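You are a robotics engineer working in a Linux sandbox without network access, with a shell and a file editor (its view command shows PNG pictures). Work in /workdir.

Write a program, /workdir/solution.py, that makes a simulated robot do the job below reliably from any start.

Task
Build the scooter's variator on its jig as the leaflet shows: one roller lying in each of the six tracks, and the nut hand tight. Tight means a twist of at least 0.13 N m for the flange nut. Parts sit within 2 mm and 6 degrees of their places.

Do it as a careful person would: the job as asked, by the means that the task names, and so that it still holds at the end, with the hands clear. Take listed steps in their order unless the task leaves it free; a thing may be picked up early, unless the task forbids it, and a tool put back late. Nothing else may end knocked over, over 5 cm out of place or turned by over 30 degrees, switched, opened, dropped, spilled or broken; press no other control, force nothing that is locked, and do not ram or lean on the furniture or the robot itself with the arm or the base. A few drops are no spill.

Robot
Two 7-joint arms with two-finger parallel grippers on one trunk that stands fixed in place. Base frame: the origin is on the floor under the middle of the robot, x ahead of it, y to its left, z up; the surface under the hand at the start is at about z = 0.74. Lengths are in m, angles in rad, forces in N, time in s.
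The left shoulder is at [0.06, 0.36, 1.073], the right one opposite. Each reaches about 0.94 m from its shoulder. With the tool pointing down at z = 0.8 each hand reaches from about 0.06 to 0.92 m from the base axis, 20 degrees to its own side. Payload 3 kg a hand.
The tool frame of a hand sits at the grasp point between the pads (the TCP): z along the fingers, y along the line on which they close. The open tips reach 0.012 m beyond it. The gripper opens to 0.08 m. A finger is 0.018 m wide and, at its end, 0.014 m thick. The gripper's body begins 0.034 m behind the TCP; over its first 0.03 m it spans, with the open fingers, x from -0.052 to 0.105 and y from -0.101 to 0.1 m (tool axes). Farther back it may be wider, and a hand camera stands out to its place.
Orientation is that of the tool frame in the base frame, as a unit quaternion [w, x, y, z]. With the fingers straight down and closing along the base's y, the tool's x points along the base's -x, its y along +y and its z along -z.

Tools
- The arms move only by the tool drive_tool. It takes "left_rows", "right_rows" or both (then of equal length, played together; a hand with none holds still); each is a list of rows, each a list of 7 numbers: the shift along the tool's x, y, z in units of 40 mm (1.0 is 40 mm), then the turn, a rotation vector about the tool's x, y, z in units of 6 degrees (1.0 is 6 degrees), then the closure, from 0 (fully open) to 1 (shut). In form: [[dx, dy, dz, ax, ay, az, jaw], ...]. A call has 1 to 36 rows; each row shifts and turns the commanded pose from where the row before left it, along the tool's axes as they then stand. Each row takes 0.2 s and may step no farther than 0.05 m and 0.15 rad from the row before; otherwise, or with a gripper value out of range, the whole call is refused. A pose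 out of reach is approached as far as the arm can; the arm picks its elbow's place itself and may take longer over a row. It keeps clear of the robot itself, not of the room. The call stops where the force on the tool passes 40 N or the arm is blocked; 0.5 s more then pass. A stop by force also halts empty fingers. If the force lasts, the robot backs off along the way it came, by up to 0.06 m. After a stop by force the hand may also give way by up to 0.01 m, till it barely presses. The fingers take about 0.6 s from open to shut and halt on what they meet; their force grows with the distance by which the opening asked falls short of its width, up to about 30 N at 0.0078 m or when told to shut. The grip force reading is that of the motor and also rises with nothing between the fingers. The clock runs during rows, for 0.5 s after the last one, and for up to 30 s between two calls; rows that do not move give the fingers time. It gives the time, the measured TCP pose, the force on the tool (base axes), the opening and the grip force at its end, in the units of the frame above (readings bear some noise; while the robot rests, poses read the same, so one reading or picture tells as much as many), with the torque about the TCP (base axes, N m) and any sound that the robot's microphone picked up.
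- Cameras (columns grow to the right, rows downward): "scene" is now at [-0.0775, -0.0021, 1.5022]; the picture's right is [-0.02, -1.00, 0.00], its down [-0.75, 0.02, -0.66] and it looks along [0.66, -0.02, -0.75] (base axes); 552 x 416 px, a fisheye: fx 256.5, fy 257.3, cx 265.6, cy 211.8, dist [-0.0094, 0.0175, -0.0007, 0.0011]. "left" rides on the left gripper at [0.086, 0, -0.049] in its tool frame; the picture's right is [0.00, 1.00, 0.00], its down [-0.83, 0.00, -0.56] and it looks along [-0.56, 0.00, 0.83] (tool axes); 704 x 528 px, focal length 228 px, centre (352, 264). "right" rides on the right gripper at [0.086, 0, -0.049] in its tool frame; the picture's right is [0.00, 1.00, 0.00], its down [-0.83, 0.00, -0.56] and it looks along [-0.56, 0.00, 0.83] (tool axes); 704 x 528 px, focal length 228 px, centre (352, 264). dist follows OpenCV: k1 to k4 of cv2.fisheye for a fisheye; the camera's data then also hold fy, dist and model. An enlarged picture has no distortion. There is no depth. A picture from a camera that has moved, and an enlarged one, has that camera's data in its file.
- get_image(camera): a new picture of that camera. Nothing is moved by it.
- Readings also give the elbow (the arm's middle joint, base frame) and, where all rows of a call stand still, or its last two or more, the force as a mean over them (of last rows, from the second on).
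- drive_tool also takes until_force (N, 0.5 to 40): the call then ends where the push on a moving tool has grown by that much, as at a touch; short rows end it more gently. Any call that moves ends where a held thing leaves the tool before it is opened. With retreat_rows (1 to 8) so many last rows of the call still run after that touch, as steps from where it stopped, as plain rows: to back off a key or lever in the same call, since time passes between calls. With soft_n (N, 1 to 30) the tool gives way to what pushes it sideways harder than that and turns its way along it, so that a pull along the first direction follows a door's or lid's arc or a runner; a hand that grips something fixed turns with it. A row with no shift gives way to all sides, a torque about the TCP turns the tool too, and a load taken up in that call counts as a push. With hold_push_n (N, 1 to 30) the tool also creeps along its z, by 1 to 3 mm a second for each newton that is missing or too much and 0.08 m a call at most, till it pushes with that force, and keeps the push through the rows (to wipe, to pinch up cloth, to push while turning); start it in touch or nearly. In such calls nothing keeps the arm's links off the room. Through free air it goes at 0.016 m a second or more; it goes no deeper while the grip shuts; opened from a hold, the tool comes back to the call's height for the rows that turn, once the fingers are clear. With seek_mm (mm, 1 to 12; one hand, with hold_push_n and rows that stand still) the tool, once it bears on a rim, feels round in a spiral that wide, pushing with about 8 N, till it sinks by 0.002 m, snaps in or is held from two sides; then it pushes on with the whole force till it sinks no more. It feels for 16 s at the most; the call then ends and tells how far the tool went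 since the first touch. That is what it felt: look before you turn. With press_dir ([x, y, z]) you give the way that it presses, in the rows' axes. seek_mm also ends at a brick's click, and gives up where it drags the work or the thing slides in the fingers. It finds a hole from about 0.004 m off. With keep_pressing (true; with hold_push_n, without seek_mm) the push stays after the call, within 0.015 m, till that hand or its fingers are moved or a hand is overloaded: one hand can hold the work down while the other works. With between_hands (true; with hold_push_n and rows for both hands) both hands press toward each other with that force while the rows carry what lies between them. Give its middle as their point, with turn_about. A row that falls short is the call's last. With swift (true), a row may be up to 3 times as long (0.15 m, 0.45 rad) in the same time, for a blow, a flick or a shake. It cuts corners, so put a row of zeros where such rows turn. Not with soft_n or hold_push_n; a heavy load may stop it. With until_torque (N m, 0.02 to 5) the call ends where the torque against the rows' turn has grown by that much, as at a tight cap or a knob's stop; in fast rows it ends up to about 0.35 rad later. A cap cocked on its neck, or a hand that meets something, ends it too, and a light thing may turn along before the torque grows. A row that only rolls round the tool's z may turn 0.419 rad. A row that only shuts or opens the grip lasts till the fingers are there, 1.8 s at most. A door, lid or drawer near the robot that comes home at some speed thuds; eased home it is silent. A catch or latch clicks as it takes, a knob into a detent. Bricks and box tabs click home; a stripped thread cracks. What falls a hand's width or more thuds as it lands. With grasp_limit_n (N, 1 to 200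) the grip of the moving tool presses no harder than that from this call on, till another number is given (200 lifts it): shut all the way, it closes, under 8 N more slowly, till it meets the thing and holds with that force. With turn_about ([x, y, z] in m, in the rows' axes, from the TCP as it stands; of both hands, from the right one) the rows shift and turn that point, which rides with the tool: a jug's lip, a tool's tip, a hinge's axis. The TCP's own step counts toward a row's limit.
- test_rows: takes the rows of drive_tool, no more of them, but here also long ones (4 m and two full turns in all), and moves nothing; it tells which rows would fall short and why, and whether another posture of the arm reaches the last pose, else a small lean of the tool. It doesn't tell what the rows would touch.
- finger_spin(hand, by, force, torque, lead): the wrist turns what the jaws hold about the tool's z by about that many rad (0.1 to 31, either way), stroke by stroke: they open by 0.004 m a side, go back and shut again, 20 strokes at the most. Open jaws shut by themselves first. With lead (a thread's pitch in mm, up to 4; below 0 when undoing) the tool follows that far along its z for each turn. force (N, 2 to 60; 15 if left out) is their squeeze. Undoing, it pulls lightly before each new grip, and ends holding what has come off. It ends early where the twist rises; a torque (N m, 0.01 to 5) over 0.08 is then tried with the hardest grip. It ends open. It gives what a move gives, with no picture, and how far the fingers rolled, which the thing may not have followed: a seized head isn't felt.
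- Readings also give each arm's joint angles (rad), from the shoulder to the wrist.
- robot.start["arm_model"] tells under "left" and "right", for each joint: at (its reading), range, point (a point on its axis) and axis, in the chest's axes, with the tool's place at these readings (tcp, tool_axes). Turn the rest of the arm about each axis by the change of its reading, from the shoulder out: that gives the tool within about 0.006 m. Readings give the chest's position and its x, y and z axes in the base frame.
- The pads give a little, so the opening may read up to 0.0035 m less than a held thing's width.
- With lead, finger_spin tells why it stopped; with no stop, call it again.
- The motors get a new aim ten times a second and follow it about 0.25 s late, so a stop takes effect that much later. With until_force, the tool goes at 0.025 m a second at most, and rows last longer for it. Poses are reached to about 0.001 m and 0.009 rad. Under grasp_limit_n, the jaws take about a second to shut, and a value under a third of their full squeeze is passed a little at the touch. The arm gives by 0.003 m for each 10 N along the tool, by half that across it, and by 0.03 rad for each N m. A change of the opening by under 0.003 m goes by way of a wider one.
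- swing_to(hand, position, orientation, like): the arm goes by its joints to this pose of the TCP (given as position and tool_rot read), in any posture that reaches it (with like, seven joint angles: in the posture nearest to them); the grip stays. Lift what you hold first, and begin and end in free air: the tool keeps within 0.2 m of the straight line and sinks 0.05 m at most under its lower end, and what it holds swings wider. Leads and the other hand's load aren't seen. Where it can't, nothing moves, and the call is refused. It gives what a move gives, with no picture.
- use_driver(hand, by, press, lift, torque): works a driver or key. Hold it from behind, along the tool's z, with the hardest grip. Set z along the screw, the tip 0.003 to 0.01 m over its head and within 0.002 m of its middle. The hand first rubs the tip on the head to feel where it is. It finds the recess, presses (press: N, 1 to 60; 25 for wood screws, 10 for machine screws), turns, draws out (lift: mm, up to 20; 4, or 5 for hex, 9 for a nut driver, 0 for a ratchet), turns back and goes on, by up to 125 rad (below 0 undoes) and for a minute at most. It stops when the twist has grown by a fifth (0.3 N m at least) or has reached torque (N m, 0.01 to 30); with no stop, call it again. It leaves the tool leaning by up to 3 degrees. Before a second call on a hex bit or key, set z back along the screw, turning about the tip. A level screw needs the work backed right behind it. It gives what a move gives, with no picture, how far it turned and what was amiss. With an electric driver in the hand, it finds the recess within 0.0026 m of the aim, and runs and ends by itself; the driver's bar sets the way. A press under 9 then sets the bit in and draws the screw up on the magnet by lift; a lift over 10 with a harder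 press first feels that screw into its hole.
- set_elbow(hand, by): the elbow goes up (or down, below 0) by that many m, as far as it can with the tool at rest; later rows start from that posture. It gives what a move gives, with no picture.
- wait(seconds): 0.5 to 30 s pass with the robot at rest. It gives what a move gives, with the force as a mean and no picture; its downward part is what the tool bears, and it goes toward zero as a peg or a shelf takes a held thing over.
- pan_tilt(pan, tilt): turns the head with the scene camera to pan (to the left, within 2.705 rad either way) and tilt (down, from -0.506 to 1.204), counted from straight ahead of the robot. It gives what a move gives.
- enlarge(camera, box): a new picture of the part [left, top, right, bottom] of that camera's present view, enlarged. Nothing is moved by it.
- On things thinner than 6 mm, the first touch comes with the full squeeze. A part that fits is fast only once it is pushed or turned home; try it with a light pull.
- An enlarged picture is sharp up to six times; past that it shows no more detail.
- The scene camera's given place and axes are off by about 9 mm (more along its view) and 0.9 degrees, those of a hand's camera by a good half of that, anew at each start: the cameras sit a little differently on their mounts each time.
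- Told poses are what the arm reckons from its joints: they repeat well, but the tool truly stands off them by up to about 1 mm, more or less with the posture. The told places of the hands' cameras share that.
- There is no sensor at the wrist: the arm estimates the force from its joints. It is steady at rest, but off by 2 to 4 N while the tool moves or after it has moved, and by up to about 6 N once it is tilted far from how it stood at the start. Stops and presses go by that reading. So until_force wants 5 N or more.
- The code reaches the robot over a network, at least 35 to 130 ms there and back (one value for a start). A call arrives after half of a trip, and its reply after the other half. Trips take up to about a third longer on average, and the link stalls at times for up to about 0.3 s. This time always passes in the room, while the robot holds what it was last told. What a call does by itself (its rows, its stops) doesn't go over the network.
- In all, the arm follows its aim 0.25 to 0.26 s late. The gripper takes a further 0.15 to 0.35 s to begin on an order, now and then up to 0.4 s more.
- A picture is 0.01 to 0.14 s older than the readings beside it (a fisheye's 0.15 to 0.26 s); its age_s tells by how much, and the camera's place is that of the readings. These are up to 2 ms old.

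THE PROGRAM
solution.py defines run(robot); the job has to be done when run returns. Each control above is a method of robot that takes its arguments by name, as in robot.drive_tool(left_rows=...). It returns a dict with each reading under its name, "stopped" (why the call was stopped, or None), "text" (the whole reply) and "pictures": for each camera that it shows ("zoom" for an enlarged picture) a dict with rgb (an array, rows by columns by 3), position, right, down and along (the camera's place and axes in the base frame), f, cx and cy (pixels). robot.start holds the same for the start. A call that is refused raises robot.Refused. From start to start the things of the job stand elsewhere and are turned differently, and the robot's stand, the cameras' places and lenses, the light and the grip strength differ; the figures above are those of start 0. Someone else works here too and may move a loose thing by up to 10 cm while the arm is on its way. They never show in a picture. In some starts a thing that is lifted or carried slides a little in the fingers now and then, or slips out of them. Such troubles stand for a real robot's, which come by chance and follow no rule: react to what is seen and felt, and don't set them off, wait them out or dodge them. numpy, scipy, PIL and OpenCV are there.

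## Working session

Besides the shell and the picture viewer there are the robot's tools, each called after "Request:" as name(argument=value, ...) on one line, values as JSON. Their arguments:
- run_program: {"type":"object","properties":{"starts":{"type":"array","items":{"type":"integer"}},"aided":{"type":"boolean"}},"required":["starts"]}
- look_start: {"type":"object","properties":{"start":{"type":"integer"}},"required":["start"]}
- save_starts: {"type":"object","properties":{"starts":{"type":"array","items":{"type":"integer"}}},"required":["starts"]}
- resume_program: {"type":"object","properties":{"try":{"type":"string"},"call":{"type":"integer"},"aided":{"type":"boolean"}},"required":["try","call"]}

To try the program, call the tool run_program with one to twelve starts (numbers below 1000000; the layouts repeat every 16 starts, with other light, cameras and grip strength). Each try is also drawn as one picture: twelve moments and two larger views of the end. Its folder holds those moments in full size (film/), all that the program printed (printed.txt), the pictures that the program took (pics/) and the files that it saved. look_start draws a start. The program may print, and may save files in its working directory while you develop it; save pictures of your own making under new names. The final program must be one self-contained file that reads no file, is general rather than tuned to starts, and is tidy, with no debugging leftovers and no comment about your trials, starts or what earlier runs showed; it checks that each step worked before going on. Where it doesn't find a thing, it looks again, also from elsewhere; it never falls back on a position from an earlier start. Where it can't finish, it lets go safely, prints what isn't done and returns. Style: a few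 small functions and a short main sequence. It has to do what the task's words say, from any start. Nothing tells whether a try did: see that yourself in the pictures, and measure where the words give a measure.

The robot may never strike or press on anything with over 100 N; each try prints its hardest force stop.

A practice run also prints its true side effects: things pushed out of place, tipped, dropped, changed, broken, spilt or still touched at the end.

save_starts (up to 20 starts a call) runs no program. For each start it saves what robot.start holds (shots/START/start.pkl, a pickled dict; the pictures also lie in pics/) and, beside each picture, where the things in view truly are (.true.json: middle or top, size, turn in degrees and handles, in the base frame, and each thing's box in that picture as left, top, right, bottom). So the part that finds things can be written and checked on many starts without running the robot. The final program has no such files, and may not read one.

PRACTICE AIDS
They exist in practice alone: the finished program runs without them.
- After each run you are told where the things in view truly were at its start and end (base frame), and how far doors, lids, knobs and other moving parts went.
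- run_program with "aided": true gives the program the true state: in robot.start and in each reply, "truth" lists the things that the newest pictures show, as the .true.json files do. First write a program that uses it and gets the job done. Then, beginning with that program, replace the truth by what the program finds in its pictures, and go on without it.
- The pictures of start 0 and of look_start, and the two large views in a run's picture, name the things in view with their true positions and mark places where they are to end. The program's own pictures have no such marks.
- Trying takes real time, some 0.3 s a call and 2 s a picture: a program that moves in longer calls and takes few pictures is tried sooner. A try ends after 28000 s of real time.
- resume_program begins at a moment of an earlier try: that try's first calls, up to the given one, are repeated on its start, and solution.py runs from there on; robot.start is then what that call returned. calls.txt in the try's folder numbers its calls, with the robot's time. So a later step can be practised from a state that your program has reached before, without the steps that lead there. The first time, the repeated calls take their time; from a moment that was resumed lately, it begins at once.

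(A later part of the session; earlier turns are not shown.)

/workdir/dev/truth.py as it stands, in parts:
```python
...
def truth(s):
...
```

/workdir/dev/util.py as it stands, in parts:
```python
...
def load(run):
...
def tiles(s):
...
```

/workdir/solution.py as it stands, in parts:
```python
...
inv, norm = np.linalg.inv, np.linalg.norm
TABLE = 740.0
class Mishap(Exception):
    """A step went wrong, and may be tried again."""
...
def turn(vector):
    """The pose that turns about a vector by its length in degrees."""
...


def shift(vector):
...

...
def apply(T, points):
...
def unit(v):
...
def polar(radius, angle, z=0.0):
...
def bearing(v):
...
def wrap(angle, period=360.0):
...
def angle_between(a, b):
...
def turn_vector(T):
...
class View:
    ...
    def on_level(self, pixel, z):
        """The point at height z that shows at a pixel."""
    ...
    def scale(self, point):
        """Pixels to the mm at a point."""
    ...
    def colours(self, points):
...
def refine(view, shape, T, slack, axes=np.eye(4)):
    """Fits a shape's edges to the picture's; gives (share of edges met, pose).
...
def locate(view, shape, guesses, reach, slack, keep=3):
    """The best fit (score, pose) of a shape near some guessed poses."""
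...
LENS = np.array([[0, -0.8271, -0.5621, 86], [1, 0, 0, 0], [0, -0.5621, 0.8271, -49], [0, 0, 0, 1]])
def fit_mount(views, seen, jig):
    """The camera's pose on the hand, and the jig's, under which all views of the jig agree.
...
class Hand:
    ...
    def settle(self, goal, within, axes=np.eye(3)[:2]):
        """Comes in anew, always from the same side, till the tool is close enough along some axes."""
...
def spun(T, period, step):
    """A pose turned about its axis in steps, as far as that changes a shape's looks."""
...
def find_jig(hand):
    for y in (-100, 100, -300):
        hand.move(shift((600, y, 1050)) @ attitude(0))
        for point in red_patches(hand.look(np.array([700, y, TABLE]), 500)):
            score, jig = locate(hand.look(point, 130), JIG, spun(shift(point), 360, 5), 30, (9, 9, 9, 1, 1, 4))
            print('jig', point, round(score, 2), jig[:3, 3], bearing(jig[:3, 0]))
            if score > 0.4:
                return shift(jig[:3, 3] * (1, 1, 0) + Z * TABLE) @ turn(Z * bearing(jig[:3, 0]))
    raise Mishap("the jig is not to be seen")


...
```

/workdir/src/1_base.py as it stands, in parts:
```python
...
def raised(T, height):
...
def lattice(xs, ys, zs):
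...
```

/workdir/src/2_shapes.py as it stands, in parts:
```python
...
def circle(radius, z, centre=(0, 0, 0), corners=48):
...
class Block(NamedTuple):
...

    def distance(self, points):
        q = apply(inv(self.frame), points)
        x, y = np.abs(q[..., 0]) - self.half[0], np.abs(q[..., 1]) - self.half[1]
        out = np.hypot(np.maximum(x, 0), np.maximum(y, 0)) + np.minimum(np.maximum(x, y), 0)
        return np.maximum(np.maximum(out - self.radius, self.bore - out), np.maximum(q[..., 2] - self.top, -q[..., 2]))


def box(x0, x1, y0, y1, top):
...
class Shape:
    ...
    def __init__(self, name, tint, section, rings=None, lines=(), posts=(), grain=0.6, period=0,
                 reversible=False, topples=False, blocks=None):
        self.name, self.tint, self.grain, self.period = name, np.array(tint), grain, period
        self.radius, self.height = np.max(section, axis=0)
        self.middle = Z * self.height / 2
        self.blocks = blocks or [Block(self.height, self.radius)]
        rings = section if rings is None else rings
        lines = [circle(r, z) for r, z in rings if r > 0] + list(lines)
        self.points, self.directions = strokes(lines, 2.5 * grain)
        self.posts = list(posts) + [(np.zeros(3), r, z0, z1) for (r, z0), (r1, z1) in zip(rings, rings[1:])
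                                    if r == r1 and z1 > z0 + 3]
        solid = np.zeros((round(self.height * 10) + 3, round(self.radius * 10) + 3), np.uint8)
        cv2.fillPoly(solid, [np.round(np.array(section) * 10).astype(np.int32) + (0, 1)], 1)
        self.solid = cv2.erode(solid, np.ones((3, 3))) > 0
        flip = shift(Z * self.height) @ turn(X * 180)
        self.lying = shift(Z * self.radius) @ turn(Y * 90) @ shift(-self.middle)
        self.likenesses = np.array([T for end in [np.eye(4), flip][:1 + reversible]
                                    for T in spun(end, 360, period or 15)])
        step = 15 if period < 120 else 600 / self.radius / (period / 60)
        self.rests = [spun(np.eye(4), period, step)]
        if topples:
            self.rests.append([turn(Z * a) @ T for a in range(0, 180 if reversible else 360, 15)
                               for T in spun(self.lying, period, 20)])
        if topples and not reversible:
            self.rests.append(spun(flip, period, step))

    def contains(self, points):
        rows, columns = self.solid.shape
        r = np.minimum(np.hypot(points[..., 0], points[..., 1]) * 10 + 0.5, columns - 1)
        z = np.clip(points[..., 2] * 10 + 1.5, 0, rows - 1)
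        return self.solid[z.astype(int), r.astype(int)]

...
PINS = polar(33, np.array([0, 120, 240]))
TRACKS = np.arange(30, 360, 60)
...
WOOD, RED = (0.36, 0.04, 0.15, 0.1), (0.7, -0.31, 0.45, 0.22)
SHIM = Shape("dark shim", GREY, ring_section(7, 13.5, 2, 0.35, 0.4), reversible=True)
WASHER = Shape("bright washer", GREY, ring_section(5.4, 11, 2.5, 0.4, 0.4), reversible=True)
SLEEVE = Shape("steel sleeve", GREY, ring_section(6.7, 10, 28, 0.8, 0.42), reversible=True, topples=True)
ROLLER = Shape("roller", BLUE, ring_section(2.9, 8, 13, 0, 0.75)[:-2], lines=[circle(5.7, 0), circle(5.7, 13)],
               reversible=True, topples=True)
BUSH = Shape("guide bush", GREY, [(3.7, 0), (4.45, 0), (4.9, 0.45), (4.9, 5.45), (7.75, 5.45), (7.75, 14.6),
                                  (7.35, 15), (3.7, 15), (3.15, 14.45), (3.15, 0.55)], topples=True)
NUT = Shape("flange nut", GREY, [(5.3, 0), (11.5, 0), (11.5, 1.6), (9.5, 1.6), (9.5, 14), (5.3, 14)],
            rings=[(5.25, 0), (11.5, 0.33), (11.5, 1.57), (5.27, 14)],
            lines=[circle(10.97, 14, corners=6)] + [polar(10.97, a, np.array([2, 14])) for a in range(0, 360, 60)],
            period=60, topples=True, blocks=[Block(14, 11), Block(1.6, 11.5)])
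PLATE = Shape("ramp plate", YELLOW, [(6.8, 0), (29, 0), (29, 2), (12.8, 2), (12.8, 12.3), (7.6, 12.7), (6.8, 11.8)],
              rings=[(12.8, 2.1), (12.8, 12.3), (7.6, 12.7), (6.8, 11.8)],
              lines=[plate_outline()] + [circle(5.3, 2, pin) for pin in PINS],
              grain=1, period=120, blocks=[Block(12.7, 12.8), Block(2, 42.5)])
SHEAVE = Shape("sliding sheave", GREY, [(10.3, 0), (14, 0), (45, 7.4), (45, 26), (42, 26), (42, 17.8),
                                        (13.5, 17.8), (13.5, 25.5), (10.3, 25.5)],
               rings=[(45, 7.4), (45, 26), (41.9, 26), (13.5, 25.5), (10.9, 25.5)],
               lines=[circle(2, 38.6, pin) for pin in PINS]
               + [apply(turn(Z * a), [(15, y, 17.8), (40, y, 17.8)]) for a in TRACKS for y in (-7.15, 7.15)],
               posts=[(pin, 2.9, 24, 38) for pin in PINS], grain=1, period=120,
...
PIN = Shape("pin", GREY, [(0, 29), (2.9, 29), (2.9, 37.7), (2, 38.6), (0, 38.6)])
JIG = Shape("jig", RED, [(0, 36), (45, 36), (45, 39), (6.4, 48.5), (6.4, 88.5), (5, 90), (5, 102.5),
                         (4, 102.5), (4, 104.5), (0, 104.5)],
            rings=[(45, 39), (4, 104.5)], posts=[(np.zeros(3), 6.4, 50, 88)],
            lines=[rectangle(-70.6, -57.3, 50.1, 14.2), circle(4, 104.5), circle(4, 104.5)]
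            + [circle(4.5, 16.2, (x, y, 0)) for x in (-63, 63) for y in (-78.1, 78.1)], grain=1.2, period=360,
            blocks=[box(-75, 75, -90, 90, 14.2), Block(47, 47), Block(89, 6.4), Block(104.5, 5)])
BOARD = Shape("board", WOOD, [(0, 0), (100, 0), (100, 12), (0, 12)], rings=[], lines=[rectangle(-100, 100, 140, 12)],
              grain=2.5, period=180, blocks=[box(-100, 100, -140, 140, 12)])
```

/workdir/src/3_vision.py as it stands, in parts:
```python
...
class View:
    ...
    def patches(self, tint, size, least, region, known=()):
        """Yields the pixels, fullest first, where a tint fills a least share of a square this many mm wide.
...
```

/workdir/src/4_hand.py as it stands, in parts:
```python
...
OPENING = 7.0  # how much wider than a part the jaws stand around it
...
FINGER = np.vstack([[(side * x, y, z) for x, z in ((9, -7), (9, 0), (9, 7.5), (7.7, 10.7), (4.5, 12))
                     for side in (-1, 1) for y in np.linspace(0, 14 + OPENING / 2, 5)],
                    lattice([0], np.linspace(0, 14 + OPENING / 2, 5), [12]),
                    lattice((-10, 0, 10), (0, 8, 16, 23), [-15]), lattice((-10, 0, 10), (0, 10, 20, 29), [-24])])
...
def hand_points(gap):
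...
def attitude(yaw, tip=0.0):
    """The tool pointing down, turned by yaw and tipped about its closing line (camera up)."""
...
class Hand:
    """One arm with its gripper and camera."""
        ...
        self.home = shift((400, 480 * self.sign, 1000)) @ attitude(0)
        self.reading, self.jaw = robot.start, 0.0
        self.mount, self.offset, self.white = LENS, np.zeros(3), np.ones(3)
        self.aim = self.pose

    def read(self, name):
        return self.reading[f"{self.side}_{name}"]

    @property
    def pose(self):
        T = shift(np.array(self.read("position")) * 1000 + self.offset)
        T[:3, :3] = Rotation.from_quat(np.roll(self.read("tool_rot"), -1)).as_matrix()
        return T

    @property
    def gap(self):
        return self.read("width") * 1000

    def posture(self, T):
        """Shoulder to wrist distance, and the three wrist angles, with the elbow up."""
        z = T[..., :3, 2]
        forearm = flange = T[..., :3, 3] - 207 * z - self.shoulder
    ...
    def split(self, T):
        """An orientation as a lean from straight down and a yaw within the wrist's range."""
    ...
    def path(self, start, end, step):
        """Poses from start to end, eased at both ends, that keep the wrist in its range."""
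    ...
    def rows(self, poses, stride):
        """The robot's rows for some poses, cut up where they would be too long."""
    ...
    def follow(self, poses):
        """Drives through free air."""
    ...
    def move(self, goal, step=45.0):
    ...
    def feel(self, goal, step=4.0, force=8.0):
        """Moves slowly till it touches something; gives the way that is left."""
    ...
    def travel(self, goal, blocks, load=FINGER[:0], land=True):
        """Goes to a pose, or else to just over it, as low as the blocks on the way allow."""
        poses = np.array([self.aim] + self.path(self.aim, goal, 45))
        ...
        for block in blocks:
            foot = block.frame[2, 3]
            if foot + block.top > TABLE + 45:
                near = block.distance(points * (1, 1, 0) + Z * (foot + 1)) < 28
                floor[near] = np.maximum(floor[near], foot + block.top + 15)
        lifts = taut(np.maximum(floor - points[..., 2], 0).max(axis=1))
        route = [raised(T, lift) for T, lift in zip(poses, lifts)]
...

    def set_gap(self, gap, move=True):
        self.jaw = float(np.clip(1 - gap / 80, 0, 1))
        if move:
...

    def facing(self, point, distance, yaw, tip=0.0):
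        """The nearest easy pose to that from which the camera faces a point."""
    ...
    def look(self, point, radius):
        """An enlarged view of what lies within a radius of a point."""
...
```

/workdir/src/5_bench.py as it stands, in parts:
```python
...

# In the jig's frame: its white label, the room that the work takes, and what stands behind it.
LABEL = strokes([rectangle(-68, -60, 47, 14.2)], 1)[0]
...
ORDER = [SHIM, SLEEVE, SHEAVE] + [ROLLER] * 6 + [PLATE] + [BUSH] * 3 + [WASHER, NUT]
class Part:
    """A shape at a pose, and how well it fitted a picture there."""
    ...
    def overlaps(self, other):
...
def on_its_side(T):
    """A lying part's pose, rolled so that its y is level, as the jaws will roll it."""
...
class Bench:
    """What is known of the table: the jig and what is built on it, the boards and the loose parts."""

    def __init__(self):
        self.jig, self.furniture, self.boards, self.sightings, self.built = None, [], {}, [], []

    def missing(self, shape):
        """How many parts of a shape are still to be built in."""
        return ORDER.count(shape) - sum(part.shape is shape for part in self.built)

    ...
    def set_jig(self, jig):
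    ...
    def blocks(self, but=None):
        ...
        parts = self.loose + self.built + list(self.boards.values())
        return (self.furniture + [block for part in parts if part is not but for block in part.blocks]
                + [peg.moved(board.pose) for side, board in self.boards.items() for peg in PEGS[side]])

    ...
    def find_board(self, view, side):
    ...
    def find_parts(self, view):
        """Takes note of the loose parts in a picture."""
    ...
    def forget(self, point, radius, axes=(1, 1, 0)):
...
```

```bash
cd /workdir; cat > src/6_plan.py <<'E'
# ------------------------------------------------------------------ planning

class Grip(NamedTuple):
    """A way to hold a part: the tool's pose in the part's frame."""
    tool: np.ndarray
    width: float
    cost: float


class Plan(NamedTuple):
    """A way to take a part from its pose (start) to another (goal)."""
    cost: float
    hand: Hand
    part: Part
    grip: Grip
    start: np.ndarray
    goal: np.ndarray


def clearance(tools, width, blocks):
    """How close the hand comes to some blocks at each of some poses, up to 8."""
    points = apply(tools, hand_points(width))
    owners, points = np.repeat(np.arange(len(tools)), points.shape[1]), points.reshape(-1, 3)
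    room = np.full(len(tools), 8.0)
    for block in sorted(blocks, key=lambda block: -block.summit):
        low = points[:, 2] < block.summit + 8
        if not low.all():
            owners, points = owners[low], points[low]
        if len(points) and block.distance(points[0]) < 8 + norm(np.ptp(points, axis=0)):
            distances = block.distance(points)
            np.minimum.at(room, owners[distances < 8], distances[distances < 8])
    return room


def tightness(room):
    return np.where(room > 0.05, 4 * np.exp(-np.abs(room) / 1.5), np.inf)


def side_grips(shape, width, span, heights, spins=(0,), most=180):
    """Grips across a part's axis, within a span of its height, with the tool tipped by up to most."""
    line = np.outer(np.linspace(*span, 12), Z)
    grips = []
    for tip, height, x in itertools.product(TIPS[np.abs(TIPS) <= most], heights, (-4.5, -2, 0, 2, 4.5)):
        tool = shift(Z * height) @ attitude(spins[0], tip) @ shift((-x, 0, -7.5))
        u, _, w = apply(inv(tool), line).T
        depths = np.minimum(4.5 - np.hypot(np.maximum(np.abs(u) - 4.5, 0), np.maximum(w - 7.5, 0)), w + 7)
        hold = min(1, np.clip(depths / 2.5, 0, 1).mean() * max(1, (span[1] - span[0]) / 8))
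        for T in [turn(Z * (spin - spins[0])) @ tool for spin in spins] if hold > 0.25 else ():
            own = tightness(clearance(T[None], width + 0.3, shape.blocks[1:]))[0]
            grips += [Grip(T, width, 1.5 / hold - 1.5 + own + abs(u.mean()) / 10)] * int(own < np.inf)
    return grips


TIPS = np.array([0, 180] + [sign * tip for sign in (1, -1)
                            for tip in (10, 20, 30, 38, 45, 60, 75, 90, 105, 120, 135, 150, 165)])
GRIPS = {
    SHIM: side_grips(SHIM, 27, (0.4, 1.6), (-0.5, 4.7), most=45),
    WASHER: side_grips(WASHER, 22, (0.4, 2.1), (1, 4.7), most=45),
    SLEEVE: side_grips(SLEEVE, 20, (0.5, 27.5), (19, 24), most=90),
    SHEAVE: side_grips(SHEAVE, 27, (17.8, 25.5), [23.7], (30, 90), 45),
    PLATE: side_grips(PLATE, 25.6, (2, 12.3), [9.5], range(0, 120, 15), 45),
    BUSH: side_grips(BUSH, 15.5, (5.5, 14.6), (7, 10, 12, 14, 16.5)),
    NUT: side_grips(NUT, 19, (1.6, 14), (9, 12, 15), most=90) + side_grips(NUT, 23, (0.3, 1.6), (1, 5)),
    PIN: side_grips(PIN, 5.8, (29, 37.7), [34.5], most=45),
    ROLLER: side_grips(ROLLER, 16, (0.8, 12.2), (6.5, 9), most=90)
    + [Grip(shift(ROLLER.middle) @ turn(X * 90) @ shift(-Z * 12), 13, 0)],
}


def hold_costs(hand, tools, width, blocks):
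    """How hard it is for a hand to stand at some poses; infinite where it can't."""
    lean = angle_between(tools[..., :3, 2], -Z)
    costs = np.where(lean < 62, (lean / 25) ** 2 + 6 * np.maximum(-tools[..., 2, 0], 0), np.inf)
    strain, roll = hand.strain(tools[costs < np.inf]), hand.posture(tools[costs < np.inf])[3]
    costs[costs < np.inf] += np.where(strain < 0.88, 4 * strain ** 2 + ((roll + 10) / 200) ** 2, np.inf)
    costs[costs < np.inf] += tightness(clearance(tools[costs < np.inf], width, blocks))
    return costs


def best_holds(hand, shape, grips, poses, blocks):
    """For each grip (all of one width), the least cost of it at one of some poses, and that pose."""
    poses = (np.array(poses)[:, None] @ shape.likenesses).reshape(-1, 4, 4)
    costs = hold_costs(hand, poses[:, None] @ np.array([grip.tool for grip in grips]), grips[0].width, blocks)
    return costs.min(axis=0), poses[costs.argmin(axis=0)]


def cheapest(plans):
    return min((plan for plan in plans if plan and plan.cost < np.inf), key=lambda plan: plan.cost, default=None)


def pick_plans(bench, hands, part):
    """The ways to take hold of a part, grouped by hand and width; their goals are left open."""
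    groups = []
    for hand, (_, grips) in itertools.product(hands, [(width, list(grips)) for width, grips in
                                                      itertools.groupby(GRIPS[part.shape], lambda grip: grip.width)]):
        costs, starts = best_holds(hand, part.shape, grips, [part.pose], bench.blocks(part))
        costs += bench.whim(len(costs))
        groups.append([Plan(cost + grip.cost, hand, part, grip, start, None)
                       for cost, grip, start in zip(costs, grips, starts) if cost < np.inf])
    return [group for group in groups if group]


def complete(bench, groups, goals):
    """The best of some ways to hold a part by which it can be brought to one of some goals."""
    plans = []
    for group in groups:
        hand, part = group[0].hand, group[0].part
        costs, ends = best_holds(hand, part.shape, [plan.grip for plan in group], goals, bench.blocks(part))
        plans += [plan._replace(cost=plan.cost + cost, goal=end) for plan, cost, end in zip(group, costs, ends)]
    return cheapest(plans)


def free_spot(bench, part):
    """A roomy place on the table that both hands reach well."""
    spots = apply(bench.jig, lattice(range(-200, 41, 15), range(-450, 451, 15), [5]))
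    room = np.min([block.distance(spots) for block in bench.blocks(part) if block is not TABLE_TOP], axis=0)
    room = np.minimum(room, spots[:, 0] - bench.jig[0, 3] + 245) - part.shape.radius
    tools = np.array([shift(spot) @ attitude(0) for spot in spots])
    costs = sum(hand.strain(tools) for hand in bench.hands) + norm(spots - bench.jig[:3, 3], axis=1) / 300
    return spots[(costs - np.minimum(room, 45) / 10 + bench.whim(len(spots)) / 4).argmin()] * (1, 1, 0) + Z * TABLE


def plan_staging(bench, groups, goals):
    """A way to set a part down so that it can then be brought to a goal, or at least lies better."""
    part = groups[0][0].part
    shape, spot = part.shape, free_spot(bench, part)
    stances = [(0, 0)] * (shape is not ROLLER) + [(90, yaw) for yaw in range(0, 360, 30)] * (len(shape.rests) > 1)
    options = []
    for tilt, yaw in stances:
        for rest in spun(shape.resting(spot, tilt, yaw), shape.period * (tilt == 0), 15):
            askew = [shape.resting(spot, tilt + 18, a) for a in ([yaw] if tilt else range(0, 360, 30))]
            askew += [shape.resting(spot, tilt - 18, yaw)] * (tilt > 0)
            plan = complete(bench, groups, [rest])
            plan = plan or len(shape.rests) > 1 and complete(bench, groups, askew)
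            options += [(plan.cost + tilt / 20 + 3 * (abs(plan.goal[2, 2]) % 1 > 0.01), plan, rest)] if plan else []
    options.sort(key=lambda option: option[0])
    for _, plan, rest in options:
        if complete(bench, pick_plans(bench, bench.hands, Part(shape, rest)), goals):
            return plan
    return options[0][1] if options else None


E
python3 - <<'E'
p='/workdir/src/2_shapes.py'; s=open(p).read()
s=s.replace('''    def distance(self, points):''','''    @property
    def summit(self):
        x, y, z, foot = self.frame[2]
        return foot + max(z, 0) * self.top + np.hypot(x, y) * (self.radius + norm(self.half))

    def distance(self, points):''')
s=s.replace("        self.middle = Z * self.height / 2\n","        self.section, self.middle = np.array(section), Z * self.height / 2\n")
s=s.replace('''    def contains(self''','''    def resting(self, spot, tilt, yaw):
        """The pose, tilted from upright, in which it stands just over a spot."""
        T = turn(Z * yaw) @ turn(Y * tilt) @ shift(-self.middle)
        lowest = (self.section @ (-abs(T[2, 0]), T[2, 2])).min() + T[2, 3]
        return shift(spot + Z * (0.5 - lowest)) @ T

    def contains(self''')
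s=s.replace('''        self.lying = shift(Z * self.radius) @ turn(Y * 90) @ shift(-self.middle)
''','''        lying = shift(Z * self.radius) @ turn(Y * 90) @ shift(-self.middle)
''').replace("spun(self.lying,","spun(lying,")
open(p,'w').write(s)
p='/workdir/src/5_bench.py'; s=open(p).read()
s=s.replace('''    def __init__(self):
        self.jig, self.furniture, self.boards, self.sightings, self.built = None, [], {}, [], []
''','''    def __init__(self, hands):
        self.hands, self.jig, self.furniture = hands, None, []
        self.boards, self.sightings, self.built = {}, [], []
        self.setbacks, self.chance = 0, np.random.default_rng(0)

    def whim(self, count):
        """Random costs that grow with each setback, so that what failed isn't tried the same way again."""
        return self.chance.random(count) * min(self.setbacks, 4)

    def fitted(self, shape):
        return [part for part in self.built if part.shape is shape]
''')
s=s.replace("ORDER.count(shape) - sum(part.shape is shape for part in self.built)","ORDER.count(shape) - len(self.fitted(shape))")
s=s.replace("        return (self.furniture + [block for part in parts if part is not but for block in part.blocks]\n",
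"        parts = [part for part in parts if part is not but]\n        return ([TABLE_TOP] + self.furniture + [block for part in parts for block in part.blocks]\n")
s=s.replace("# In the jig's frame:","TABLE_TOP = box(0, 2000, -2000, 2000, TABLE)\n# In the jig's frame:")
open(p,'w').write(s)
p='/workdir/src/4_hand.py'; s=open(p).read()
s=s.replace('''            foot = block.frame[2, 3]
            if foot + block.top > TABLE + 45:
                near = block.distance(points * (1, 1, 0) + Z * (foot + 1)) < 28
                floor[near] = np.maximum(floor[near], foot + block.top + 15)
''','''            if block.summit > TABLE + 45:
                near = block.distance(points * (1, 1, 0) + Z * block.frame[2, 3]) < 28
                floor[near] = np.maximum(floor[near], block.summit + 15)
''')
s=s.replace('''    def set_gap(''','''    def settle(self, goal, across, within):
        """Comes in to a pose anew, always from the same side, till it is close in one direction."""
        aim = goal
        for _ in range(8):
            self.follow([shift(3 * across + 4 * Z) @ aim] * 2 + [aim] * 2)
            miss = (self.pose - goal)[:3, 3]
            if abs(miss @ across) < within:
                return
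            aim = shift(-0.7 * miss) @ aim

    def set_gap(''')
open(p,'w').write(s)
E
cat > src/7_job.py <<'E'
# ------------------------------------------------------------------- looking

def go(bench, hand, goal, **options):
    """Takes a hand to a pose, with the other one out of the way."""
    for other in bench.hands:
        if other is not hand:
            park(bench, other)
    hand.travel(goal, bench.blocks(), **options)


def park(bench, hand):
    if norm((hand.aim - hand.home)[:3, 3]) > 20:
        hand.travel(hand.home, bench.blocks())


def find_jig(bench, hand):
    for x, y in itertools.product((600, 480), (-100, 100, -300)):
        go(bench, hand, shift((x, y, 1050)) @ attitude(0))
        view = hand.look(np.array([x + 100, y, TABLE]), 500)
        for pixel in itertools.islice(view.patches(RED, 120, 0.2, lambda points: points[..., 0] < 1200), 3):
            point = view.on_level(pixel, TABLE + 14) - Z * 14
            score, T = locate(hand.look(point, 130), JIG, spun(shift(point), 360, 5), 30, (9, 9, 9, 1, 1, 4))
            if score > 0.6:
                return shift(T[:3, 3] * (1, 1, 0) + Z * TABLE) @ turn(Z * bearing(T[:3, 0]))
    raise Mishap("the jig is not to be seen")


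def calibrate(bench, hand):
    """Finds how a hand's camera sits from views of the jig; gives the jig's pose as that hand has it."""
    point, slack = apply(bench.jig, Z * 40), (9, 9, 9, 2, 2, 2)
    views, seen = [], []
    for yaw, tip, distance in ((-170, 25, 220), (-110, 0, 200), (-50, 15, 260), (90, 10, 200), (30, -20, 200),
                               (0, 0, 200)):
        go(bench, hand, hand.facing(point, distance, bearing(point - hand.shoulder) + hand.sign * yaw, tip), land=False)
        view = hand.look(point - Z * 20, 105)
        _, T = locate(view, JIG, [bench.jig @ turn(Z * a) for a in (-2, 0, 2)], 25, slack)
        score, T = refine(view, JIG, T, slack)
        if score > 0.6:
            views.append(view)
            seen.append(T)
    if len(views) < 4:
        raise Mishap(f"the {hand.side} camera does not see the jig well")
    hand.white = np.percentile(views[-1].colours(apply(seen[-1], LABEL)), 75, axis=0)
    hand.mount, jig, _ = fit_mount(views, seen, bench.jig)
    return jig


def scan(bench, hand, y, tip=0.0):
    """Looks anew at a strip of the table, y to the left of the jig."""
    point = apply(bench.jig, (-40, y, 0))
    go(bench, hand, hand.facing(point, 320, 0, tip), land=False)
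    if 200 < abs(y) < 350:
        bench.find_board(hand.look(apply(bench.jig, (-75, 275 * hand.sign, 0)), 220), hand.sign)
    bench.forget(point, 75, Y)
    for x in (-140, 10):
        bench.find_parts(hand.look(apply(bench.jig, (x, y, 0)), 125))


def survey(bench):
    """Finds the jig, sets both hands by it, and finds the parts."""
    bench.set_jig(find_jig(bench, bench.hands[0]))
    for hand in bench.hands:
        jig = calibrate(bench, hand)
        if hand is bench.hands[0]:
            bench.set_jig(raised(jig, TABLE - jig[2, 3]))
        hand.aim = shift((bench.jig - jig)[:3, 3]) @ hand.aim
        hand.offset = hand.offset + (bench.jig - jig)[:3, 3]
        for y in (225, 75, 375, 525):
            scan(bench, hand, y * hand.sign)


def find(bench, shape):
    """A loose part of a shape; looks for one, from other places too, if none is known."""
    last = bench.last_place[1] - bench.jig[1, 3]
    strips = sorted(range(-525, 526, 150), key=lambda y: abs(y - last))
    for y, tip in [(last, 10)] + [(y, 20) for y in strips] + [(y * 6 / 7, -10) for y in strips] + [(None, None)]:
        parts = [part for part in bench.loose if part.shape is shape]
        if parts:
            return max(parts, key=lambda part: part.score + bench.whim(1)[0] / 8)
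        if y is not None:
            hand = bench.hands[int(y > 0)]
            hand.set_gap(80, move=False)
            scan(bench, hand, y, tip)
    raise Mishap(f"no {shape.name} is to be seen")


def inspect(bench, plan):
    """The part of a plan, as the hand sees it from close by."""
    hand, part = plan.hand, plan.part
    go(bench, hand, hand.facing(part.middle, 140, hand.split(plan.start @ plan.grip.tool)[1]), land=False)
    bench.forget(part.middle, part.shape.radius + 3)
    bench.last_place = part.middle
    for radius in (part.shape.radius + 25, 130):
        bench.find_parts(hand.look(part.middle, radius))
        near = [other for other in bench.loose if other.shape is part.shape and norm(other.middle - part.middle) < 15]
        if near:
            return near[0]
    return None


def regard(hand, shape, held):
    """A held part's pose in the tool's frame, corrected by a picture."""
    view = hand.look(apply(hand.pose @ held, shape.middle), 1.3 * max(shape.radius, shape.height / 2) + 6)
    guesses = [view.tool @ held @ turn(Z * a) for a in ((0, -15, 15, 30) if shape is NUT else (0,))]
    score, T = locate(view, shape, guesses, 5, (2, 2, 2, 3, 3, 3))
    return inv(view.tool) @ T if score > 0.35 else held


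def refit(bench, view, shape):
    """Corrects the pose of a large part on the shaft by a picture; gives the score."""
    part, = bench.fitted(shape)
    score, T = locate(view, shape, [part.pose @ turn(Z * a) for a in (0, -4, 4, -8, 8)], 1, (0.5, 0.5, 0.3, 0.3, 0.3, 5))
    if score > 0.4:
        bench.move_built(part, T)
    return score


# ------------------------------------------------------------------ handling

def pick(bench, plan):
    hand, shape, tool = plan.hand, plan.part.shape, plan.start @ plan.grip.tool
    up = unit(Z - tool[:3, 1] * tool[2, 1])
    flat = shape.height < 3 and apply(plan.grip.tool, FINGER)[:, 2].min() > 0
    hand.set_gap(plan.grip.width + OPENING, move=False)
    go(bench, hand, shift(35 * up) @ tool)
    if hand.feel(raised(tool, -2 * flat), 5) > 2 + 2 * flat:
        raise Mishap(f"something is in the way of the fingers at the {shape.name}")
    hand.set_gap(0)
    bench.forget(plan.part.middle, shape.radius + 3)
    if abs(hand.gap - plan.grip.width + 0.5) > 3:
        hand.set_gap(plan.grip.width + OPENING)
        raise Mishap(f"the fingers missed the {shape.name}")
    hand.move(shift(20 * up) @ hand.aim, 8)


def let_go(hand, wider=OPENING, rise=45):
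    hand.set_gap(hand.gap + wider)
    hand.move(raised(hand.aim, rise), 20)


def carry(bench, plan, hover):
    """Brings a held part to some height over its goal; gives its pose in the tool's frame."""
    held = inv(plan.grip.tool)
    go(bench, plan.hand, raised(plan.goal, hover) @ plan.grip.tool, load=apply(held, plan.part.shape.corners))
    return regard(plan.hand, plan.part.shape, held)


def lower(bench, plan, hover):
    """Lowers a held part to its goal, and tries a little to each side if it is caught on the way."""
    hand, shape = plan.hand, plan.part.shape
    held = carry(bench, plan, hover)
    for nudge in [0 * X, 0 * X, *polar(1.0, np.array([0, 180, 90, 270]))]:
        tool = shift(nudge) @ plan.goal @ inv(held)
        hand.move(raised(tool, hover))
        if hand.feel(tool) < 2.5:
            return let_go(hand)
        hand.move(raised(tool, hover), 8)
        held = regard(hand, shape, held)
    raise Mishap(f"the {shape.name} does not go down")


def fetch(bench, shape, goals):
    """Picks up a part so that it can be brought to a goal, by way of the table if need be."""
    for _ in range(6):
        part = find(bench, shape)
        holds = pick_plans(bench, bench.hands, part)
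        direct = complete(bench, holds, goals)
        plan = direct or holds and plan_staging(bench, holds, goals)
        if not plan:
            bench.forget(part.middle, 1)
            raise Mishap(f"there is no way to take hold of the {shape.name}")
        plan.hand.set_gap(plan.grip.width + OPENING, move=False)
        part = inspect(bench, plan)
        plan = part and complete(bench, pick_plans(bench, [plan.hand], part), goals if direct else [plan.goal])
        if plan:
            pick(bench, plan)
            if direct:
                return plan
            lower(bench, plan, 25)
            bench.sightings.append(Part(shape, plan.goal, 0.99))
    raise Mishap(f"the {shape.name} could not be brought into a good grip")


def turn_sheave(bench, angle):
    """Turns the sheave on the shaft by one of its pins."""
    sheave, = bench.fitted(SHEAVE)
    arc = [sheave.pose @ turn(Z * a) for a in np.linspace(0, angle, int(abs(angle) / 6) + 3)]
    blocks = [TABLE_TOP] + bench.furniture + sheave.blocks[:3]
    grips = np.array([T @ grip.tool for T in PIN.likenesses for grip in GRIPS[PIN]])
    options = []
    for hand, pin in itertools.product(bench.hands, PINS):
        tools = np.array([shift(apply(T, pin)) for T in arc])[:, None] @ grips
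        costs = hold_costs(hand, tools[[0, len(arc) // 2, -1]], 5.8, blocks).max(axis=0)
        costs += np.tile([grip.cost for grip in GRIPS[PIN]], len(PIN.likenesses)) + (hand is not bench.hands[0])
        options.append((costs.min(), hand, list(tools[:, costs.argmin()])))
    cost, hand, tools = min(options, key=lambda option: option[0])
    hand.set_gap(5.8 + OPENING, move=False)
    go(bench, hand, raised(tools[0], 25))
    if cost == np.inf or hand.feel(tools[0]) > 2:
        raise Mishap("no pin of the sheave can be gripped")
    hand.set_gap(2.5)
    hand.follow(tools[1:])
    let_go(hand)
    bench.move_built(sheave, arc[-1])
    refit(bench, view_work(bench, hand), SHEAVE)


# ------------------------------------------------------------------ building

# Heights over the table at which a part is held over the shaft, is let go, and sits.
HEIGHTS = {SHIM: (109, 72, 47.5), SLEEVE: (109, 56, 49), SHEAVE: (110, 52, 49.2), PLATE: (110, 78, 76.5),
           WASHER: (108, 95, 89.5), NUT: (108, 98, 99)}
SHEAVE_YAW = 62  # a pin toward the label, once the nut has dragged it round a little


def view_work(bench, hand):
    return hand.look(apply(bench.jig, Z * 70), 58)


def in_track(sheave, angle, radius, height):
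    return sheave @ turn(Z * angle) @ shift((radius, 0, height)) @ turn(X * 90) @ shift(-ROLLER.middle)


def is_free(bench, shape, seat):
    return not any(Part(shape, seat).overlaps(part) for part in bench.fitted(shape))


def confirm(bench, hand, shape, seat):
    """Checks that a part sits in its place, and takes note of it."""
    view = view_work(bench, hand)
    if bench.fitted(SHEAVE):
        refit(bench, view, SHEAVE)
    view = hand.look(apply(seat, shape.middle), 1.3 * max(shape.radius, shape.height / 2) + 12)
    fits = [refine(view, shape, raised(seat, z), (0.5, 0.5, 2, 1, 1, 6)) for z in (0, 2, 4, 7)]
    score, T = max(fits, key=lambda fit: fit[0])
    note("confirm", shape.name, score, apply(T, shape.middle) - apply(seat, shape.middle), turn_vector(T @ inv(seat)))
    bench.built.append(Part(shape, T if score > 0.35 else seat, score))


def fit_on_shaft(bench, shape):
    hover, release, seat = HEIGHTS[shape]
    yaw = bearing(bench.fitted(SHEAVE)[0].pose[:3, 0]) if shape is PLATE else bearing(bench.jig[:3, 0]) + SHEAVE_YAW
    goal = shift(apply(bench.jig, Z * release)) @ turn(Z * yaw)
    plan = fetch(bench, shape, [goal] if shape is PLATE else spun(goal, shape.period, 15))
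    lower(bench, plan, hover - release)
    confirm(bench, plan.hand, shape, raised(plan.goal, seat - release))


def fit_bush(bench):
    sheave, = bench.fitted(SHEAVE)
    seats = [sheave.pose @ shift(pin + Z * 24.8) for pin in PINS]
    plan = fetch(bench, BUSH, [seat for seat in seats if is_free(bench, BUSH, seat)])
    lower(bench, plan, 17.5)
    confirm(bench, plan.hand, BUSH, plan.goal)


def free_tracks(bench):
    sheave, = bench.fitted(SHEAVE)
    return [a for a in TRACKS if is_free(bench, ROLLER, in_track(sheave.pose, a, 21.3, 17.2))]


def bring_track_near(bench):
    """Turns the sheave if all empty tracks are much harder to reach than they could be."""
    sheave, = bench.fitted(SHEAVE)
    angles, blocks = np.arange(0, 360, 15), [TABLE_TOP] + bench.furniture
    for hand in bench.hands:
        costs = np.array([best_holds(hand, ROLLER, GRIPS[ROLLER][-1:], [in_track(sheave.pose, a, 25, 42.5)], blocks)[0][0]
                          for a in angles])
        if costs.min() < np.inf:
            if costs[np.isin(angles, free_tracks(bench))].min() > costs.min() + 2.5:
                turn_sheave(bench, min(wrap(angles[costs.argmin()] - np.array(free_tracks(bench))), key=abs))
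            return


def fit_roller(bench):
    bring_track_near(bench)
    sheave, = bench.fitted(SHEAVE)
    plan = fetch(bench, ROLLER, [in_track(sheave.pose, a, 25, 42.5) for a in free_tracks(bench)])
    hand, over = plan.hand, inv(sheave.pose) @ plan.goal
    track = bearing(apply(over, ROLLER.middle))
    held = carry(bench, plan, 5)
    hand.move(plan.goal @ inv(held))
    view = view_work(bench, hand)
    refit(bench, view, SHEAVE)
    sheave, = bench.fitted(SHEAVE)
    held = inv(view.tool) @ refine(view, ROLLER, view.tool @ held, (1, 1, 1, 1, 1, 1))[1]
    goal = sheave.pose @ over
    hand.settle(goal @ inv(held), goal[:3, 2], 0.15)
    let_go(hand, 4)
    confirm(bench, hand, ROLLER, in_track(sheave.pose, track, 21.3, 17.2))


def square_sheave(bench):
    for _ in range(3):
        error = wrap(SHEAVE_YAW - bearing((inv(bench.jig) @ bench.fitted(SHEAVE)[0].pose)[:3, 0]), 120)
        if abs(error) < 2:
            return
        turn_sheave(bench, error)


def build_in(bench, shape):
    if shape is PLATE:
        square_sheave(bench)
    if shape is ROLLER:
        fit_roller(bench)
    elif shape is BUSH:
        fit_bush(bench)
    else:
        fit_on_shaft(bench, shape)


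E
cat > src/8_main.py <<'E'
# ------------------------------------------------------------------- the job

def recover(bench):
    """Gets the hands clear after a mishap."""
    for hand in bench.hands:
        hand.aim = hand.pose
        if hand.pose[2, 3] < TABLE + 200:
            bench.last_place = hand.pose[:3, 3]
            let_go(hand)


def persist(bench, step, *arguments):
    for bench.setbacks in range(5):
        try:
            return step(bench, *arguments)
        except Mishap as mishap:
            print(f"Trying again: {mishap}.")
            recover(bench)
    raise Mishap("a step failed again and again")


def run(robot):
    bench = Bench([Hand(robot, "right"), Hand(robot, "left")])
    try:
        persist(bench, survey)
        for shape in ORDER:
            persist(bench, build_in, shape)
    except Mishap as mishap:
        print(f"Not done: {mishap}.")
    for hand in bench.hands:
        park(bench, hand)
E
python3 - <<'E'
p='/workdir/src/5_bench.py'; s=open(p).read()
s=s.replace("        self.setbacks, self.chance","        self.last_place = np.zeros(3)\n        self.setbacks, self.chance")
s=s.replace('''    def missing(''','''    def move_built(self, part, T):
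        """Corrects the pose of a built part; the rollers go round with the sheave."""
        change = T @ inv(part.pose)
        self.built = [Part(other.shape, change @ other.pose, other.score)
                      if other is part or (other.shape is ROLLER and part.shape is SHEAVE) else other
                      for other in self.built]

    def missing(''')
open(p,'w').write(s)
p='/workdir/src/2_shapes.py'; s=open(p).read()
s=s.replace("        self.blocks = blocks or","        self.corners = np.vstack([circle(self.radius, z, corners=8) for z in (0, self.height)])\n        self.blocks = blocks or")
open(p,'w').write(s)
E
cat > dev/devlog.py <<'E'

# ---- dev logging
import pickle, time, sys, traceback
np.set_printoptions(precision=2,suppress=True,linewidth=200)
_LOG=[]; _TXT=[]; _T=[0.0]; _CALL=[0]; _EV=[]
def _fmt(a): return '%.2f'%a if isinstance(a,(float,np.floating)) else str(a)
def note(*a): _TXT.append('%6.1f c%-4d '%(_T[0],_CALL[0])+' '.join(map(_fmt,a)))
def _pose(T): return '%s ax%s yaw %.1f'%(T[:3,3],T[:3,2],bearing(T[:3,0]))
_look=Hand.look
def _logged(self,point,radius):
    v=_look(self,point,radius); _CALL[0]+=1
    _LOG.append(dict(rgb=cv2.imencode('.png',v.rgb)[1],f=v.focal,cx=v.centre[0]+.5,cy=v.centre[1]+.5,tool=v.tool,mount=self.mount,white=self.white,gap=v.gap,side=self.side,point=np.array(point),time=self.reading['time'],fits=[],by=sys._getframe(1).f_code.co_name))
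    v.index=len(_LOG)-1; note('  look',v.index,self.side,_LOG[-1]['by'],np.array(point),radius)
    return v
Hand.look=_logged
_play=Hand.play
def _played(self,poses,trust=0.0,**o):
    n=len(self.rows(poses,3 if o.get('swift') else 1)); r=_play(self,poses,trust,**o); _T[0]=self.reading['time']; _CALL[0]+=(n+35)//36
    f=sys._getframe(1); who=[]
    while len(who)<3 and f: who+=[f.f_code.co_name] if f.f_code.co_name not in ('follow','_w','go') else []; f=f.f_back
    extra=[l for l in self.reading['text'].split('\n') if 'sound' in l.lower() or 'microphone' in l.lower() or 'heard' in l.lower()]
    note('   ',self.side[0],'<'.join(who),n,self.pose[:3,3].round(1),'err',(self.pose-poses[-1])[:3,3],'%.1f'%norm(turn_vector(self.pose@inv(poses[-1]))),'gap %.1f'%self.gap,'F',np.round(self.read('wrist_force'),1),'Mz %.2f'%self.read('wrist_torque')[2],'st %.2f'%self.strain(self.pose),('STOP '+r) if r else '',extra or '')
    return r
Hand.play=_played
def _wrap(name,after):
    f=globals()[name]
    def _w(*a,**k):
        t=time.process_time(); r=f(*a,**k); after(sys._getframe(1).f_code.co_name,a,r,time.process_time()-t); return r
    globals()[name]=_w
def _fit(by,a,r,t):
    if by in ('recognise','locate','<listcomp>') and not (by=='<listcomp>' and sys._getframe(3).f_code.co_name not in ('locate','recognise')): return
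    note('  fit',by,a[0].index,a[1].name,r[0],_pose(r[1])); _LOG[a[0].index]['fits'].append((a[1].name,r[0],r[1]))
_wrap('locate',_fit); _wrap('refine',_fit)
_wrap('regard',lambda by,a,r,t:note('  held',apply(r,a[1].middle),'change',apply(r,a[1].middle)-apply(a[2],a[1].middle),turn_vector(r@inv(a[2]))))
_wrap('fit_mount',lambda by,a,r,t:note('mount',(inv(LENS)@r[0])[:3,3],turn_vector(inv(LENS)@r[0]),'jig',_pose(r[1]),r[2]))
_wrap('scan',lambda by,a,r,t:note('scan',a[2],'cpu',t,[(p.shape.name.split()[-1],round(float(p.score),2),*p.middle.round().astype(int).tolist()) for p in a[0].loose if abs(p.middle[1]-a[0].jig[1,3]-a[2])<90]))
_wrap('inspect',lambda by,a,r,t:note('inspect',*((r.shape.name,r.score,_pose(r.pose),'moved',r.middle-a[1].part.middle) if r else ('NOT FOUND',))))
def _lean(T): return 'lean %.0f tip %.0f'%(angle_between(T[:3,2],-Z),np.degrees(np.arcsin(T[2,0])))
_pick=pick
def pick(bench,p):
    note('PICK',p.part.shape.name,p.hand.side,'cost',p.cost,'w',p.grip.width,_lean(p.start@p.grip.tool),'->',_lean(p.goal@p.grip.tool),'goal',_pose(p.goal),'held',apply(inv(p.grip.tool),p.part.shape.middle)); _pick(bench,p)
_wrap('plan_staging',lambda by,a,r,t:(note('STAGING cpu',t,r and _pose(r.goal)),_EV.append('stage-'+a[1][0][0].part.shape.name.split()[-1])))
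_wrap('turn_sheave',lambda by,a,r,t:(note('TURNED',a[1],'now',bearing(a[0].fitted(SHEAVE)[0].pose[:3,0])),_EV.append('turn')))
_print=print
def print(*a): note('PRINT',*a); _EV.append('[%.0f %s]'%(_T[0],' '.join(map(str,a))[:110]))
_run=run
def run(robot):
    t0=time.time()
    try: (body if 'body' in globals() else _run)(robot)
    except Exception: note(traceback.format_exc()); _EV.append(traceback.format_exc()[-400:])
    finally:
        pickle.dump(_LOG,open('views.pkl','wb')); open('log.txt','w').write('\n'.join(_TXT)+'\n')
        _print('sim %.0f real %.0f cpu %.0f'%(_T[0],time.time()-t0,time.process_time()),*_EV)
E
cat > dev/mk.sh <<'E'
#!/bin/bash
cd /workdir; cat src/[1-8]_*.py dev/devlog.py "$@" > solution.py; python3 -m py_compile solution.py; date
E
cat > dev/t_plan.py <<'E'
import sys; sys.path.insert(0,'/workdir/dev')
import time; t0=time.time()
from util import *
from truth import *
from multiprocessing import Pool
print('import',time.time()-t0,{k.name:len(v) for k,v in GRIPS.items()})
class R: start={f'{s}_{k}':v for s in ('left','right') for k,v in (('position',[.4,0,1]),('tool_rot',[0,0,1,0]))}
def lean(T): return '%.0f/%.0f'%(angle_between(T[:3,2],-Z),np.degrees(np.arcsin(T[2,0])))
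def scene(s):
    f=f'/tmp/scene{s}.pkl'
    B=Bench([Hand(R,'right'),Hand(R,'left')]); names={x.name:x for x in ORDER+[BOARD]}
    try: J,bo,si=pickle.load(open(f,'rb'))
    except Exception:
        V,J=tiles(s); J=raised(J['right'],740-J['right'][2,3]); B.set_jig(J)
        wide=[v for v in V if 1/v.scale(v.info['point'])>0.7]
        for v in wide: B.find_board(v,1 if v.info['side']=='left' else -1)
        rc=B.recognise; B.recognise=lambda v,*a:(lambda p:(p.score>.66 and p.shape.period==120 and B.sightings.append(p),p)[1])(rc(v,*a))
        for v in V:
            if v not in wide: B.find_parts(v)
        bo={k:p.pose for k,p in B.boards.items()}; si=[(p.shape.name,p.pose,p.score) for p in B.loose]; pickle.dump((J,bo,si),open(f,'wb'))
    B.set_jig(J); B.boards={k:Part(BOARD,T) for k,T in bo.items()}; B.sightings=[Part(names[n],T,sc) for n,T,sc in si]
    return B
def one(s):
    B=scene(s); out=['== %d'%s]; sheave=B.jig@shift(Z*49.2)@turn(Z*62)
    for shape in ORDER:
        t0=time.process_time(); line=shape.name.split()[-1][:4]
        parts=[p for p in B.loose if p.shape is shape]
        if not parts: out.append(line+' none'); continue
        part=parts[0]
        if shape is ROLLER: goals=[in_track(sheave,a,25,42.5) for a in (TRACKS if B.jig[0,3]<790 else [120,135])]
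        elif shape is BUSH: goals=[T for T in [sheave@shift(p+Z*24.8) for p in PINS] if is_free(B,BUSH,T)]
        else: goals=spun(B.jig@shift(Z*HEIGHTS[shape][1])@turn(Z*62),shape.period*(shape is not PLATE),15)
        for k in range(4):
            holds=pick_plans(B,B.hands,part); d=complete(B,holds,goals); p=d or holds and plan_staging(B,holds,goals)
            if not p: line+=' NO PLAN(%d)'%len(holds); break
            line+=' %s%.1f %s>%s'%(p.hand.side[0],p.cost,lean(p.start@p.grip.tool),lean(p.goal@p.grip.tool))
            B.forget(part.middle,1)
            if d: break
            tilt=angle_between(p.goal[:3,2],Z); line+=' STAGE(t%.0f)'%tilt
            part=Part(shape,on_its_side(shape.resting(p.part.middle*0+apply(p.goal,shape.middle)*(1,1,0)+Z*739.5,round(tilt/90)*90,bearing(p.goal[:3,2])) if shape.period<120 else raised(p.goal,-.5))); B.sightings.append(part)
        B.forget(part.middle,1)
        seat=sheave if shape is SHEAVE else raised(p.goal if p else goals[0],HEIGHTS[shape][2]-HEIGHTS[shape][1]) if shape in HEIGHTS else in_track(sheave,TRACKS[len(B.fitted(ROLLER))],21.3,17.2) if shape is ROLLER else p.goal if p else goals[0]
        B.built.append(Part(shape,seat)); t=time.process_time()-t0; out.append(line+(' %.0fs'%t if t>2 else ''))
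    return ' | '.join(out)
if __name__=='__main__':
    for o in Pool(2).imap(one,[int(a) for a in sys.argv[1:]] or range(16)): print(o,flush=True)
E
export OMP_NUM_THREADS=1; time python3 dev/t_plan.py 0 4 9 13
```

```text
import 1.3811655044555664 {'dark shim': 110, 'bright washer': 110, 'steel sleeve': 170, 'sliding sheave': 0, 'ramp plate': 328, 'guide bush': 661, 'flange nut': 478, 'pin': 55, 'roller': 171}
== 0 | shim l0.8 10/10>10/10 | slee l0.8 0/-0>0/-0 | shea NO PLAN(0) | roll r1.0 15/15>0/0 | roll r1.3 18/15>0/0 | roll NO PLAN(0) | roll r6.1 15/-15>0/0 | roll r0.7 15/15>0/0 | roll NO PLAN(0) | plat l1.8 1/0>0/-0 | bush r1.9 10/10>10/10 6s | bush l1.3 0/0>0/-0 9s | bush r1.3 0/0>0/-0 7s | wash l2.1 10/10>10/10 | nut r1.1 0/-0>0/-0
== 4 | shim l2.6 20/20>20/20 | slee l2.5 20/20>20/20 | shea NO PLAN(0) | roll l1.4 4/-0>15/15 | roll r6.1 30/30>30/30 | roll l2.7 0/-0>15/15 | roll r1.5 2/-2>0/0 STAGE(t90) l1.4 0/-0>15/15 4s | roll l1.6 5/-0>15/15 | roll r2.6 0/-0>30/30 | plat l4.9 19/19>20/20 | bush r3.9 20/20>20/20 4s | bush r6.1 11/-11>3/3 STAGE(t108) r20.3 45/45>45/-45 5s | bush l16.6 30/-30>42/42 STAGE(t108) l20.0 30/30>60/-60 17s | wash l3.6 20/20>20/20 | nut l3.2 20/20>20/20
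== 9 | shim l5.8 0/-0>0/-0 STAGE(t0) l9.2 0/-0>0/-0 STAGE(t0) l9.2 0/-0>0/-0 STAGE(t0) l9.2 0/-0>0/-0 STAGE(t0) 24s | slee l0.3 0/-0>0/-0 STAGE(t0) r7.3 30/30>30/30 9s | shea NO PLAN(0) | roll r5.1 15/15>30/30 | roll NO PLAN(0) | roll r3.3 1/-0>30/30 | roll r3.3 0/-0>30/30 | roll r4.7 0/-0>30/30 | roll r3.7 15/15>30/30 | plat l1.9 1/0>0/-0 STAGE(t0) r11.7 38/38>38/38 7s | bush r5.8 20/20>20/20 4s | bush r2.7 10/10>10/10 STAGE(t0) l0.3 0/-0>0/-0 STAGE(t0) l0.3 0/-0>0/-0 STAGE(t0) l0.3 0/-0>0/-0 STAGE(t0) 151s | bush r0.9 0/-0>0/-0 STAGE(t0) l0.3 0/-0>0/-0 STAGE(t0) l0.3 0/-0>0/-0 STAGE(t0) l0.3 0/-0>0/-0 STAGE(t0) 259s | wash l9.4 30/30>30/30 | nut r7.7 30/30>30/30
== 13 | shim l5.8 0/0>0/-0 STAGE(t0) r10.6 20/20>20/20 9s | slee r16.1 46/46>45/-45 | shea NO PLAN(0) | roll r4.0 30/30>15/15 | roll r2.0 4/-0>15/15 | roll r1.9 1/-0>15/15 | roll r2.1 0/-0>15/15 | roll NO PLAN(0) | roll r2.1 0/-0>15/15 | plat l4.2 20/20>20/20 STAGE(t0) r5.7 20/20>20/20 5s | bush r3.6 20/20>20/20 4s | bush r7.1 30/30>30/30 4s | bush r8.7 30/30>30/30 6s | wash r7.2 30/30>30/30 2s | nut l0.9 0/-0>0/-0 STAGE(t0) r4.4 20/20>20/20 9s
real	8m52.489s
user	9m55.949s
sys	0m2.849s
```

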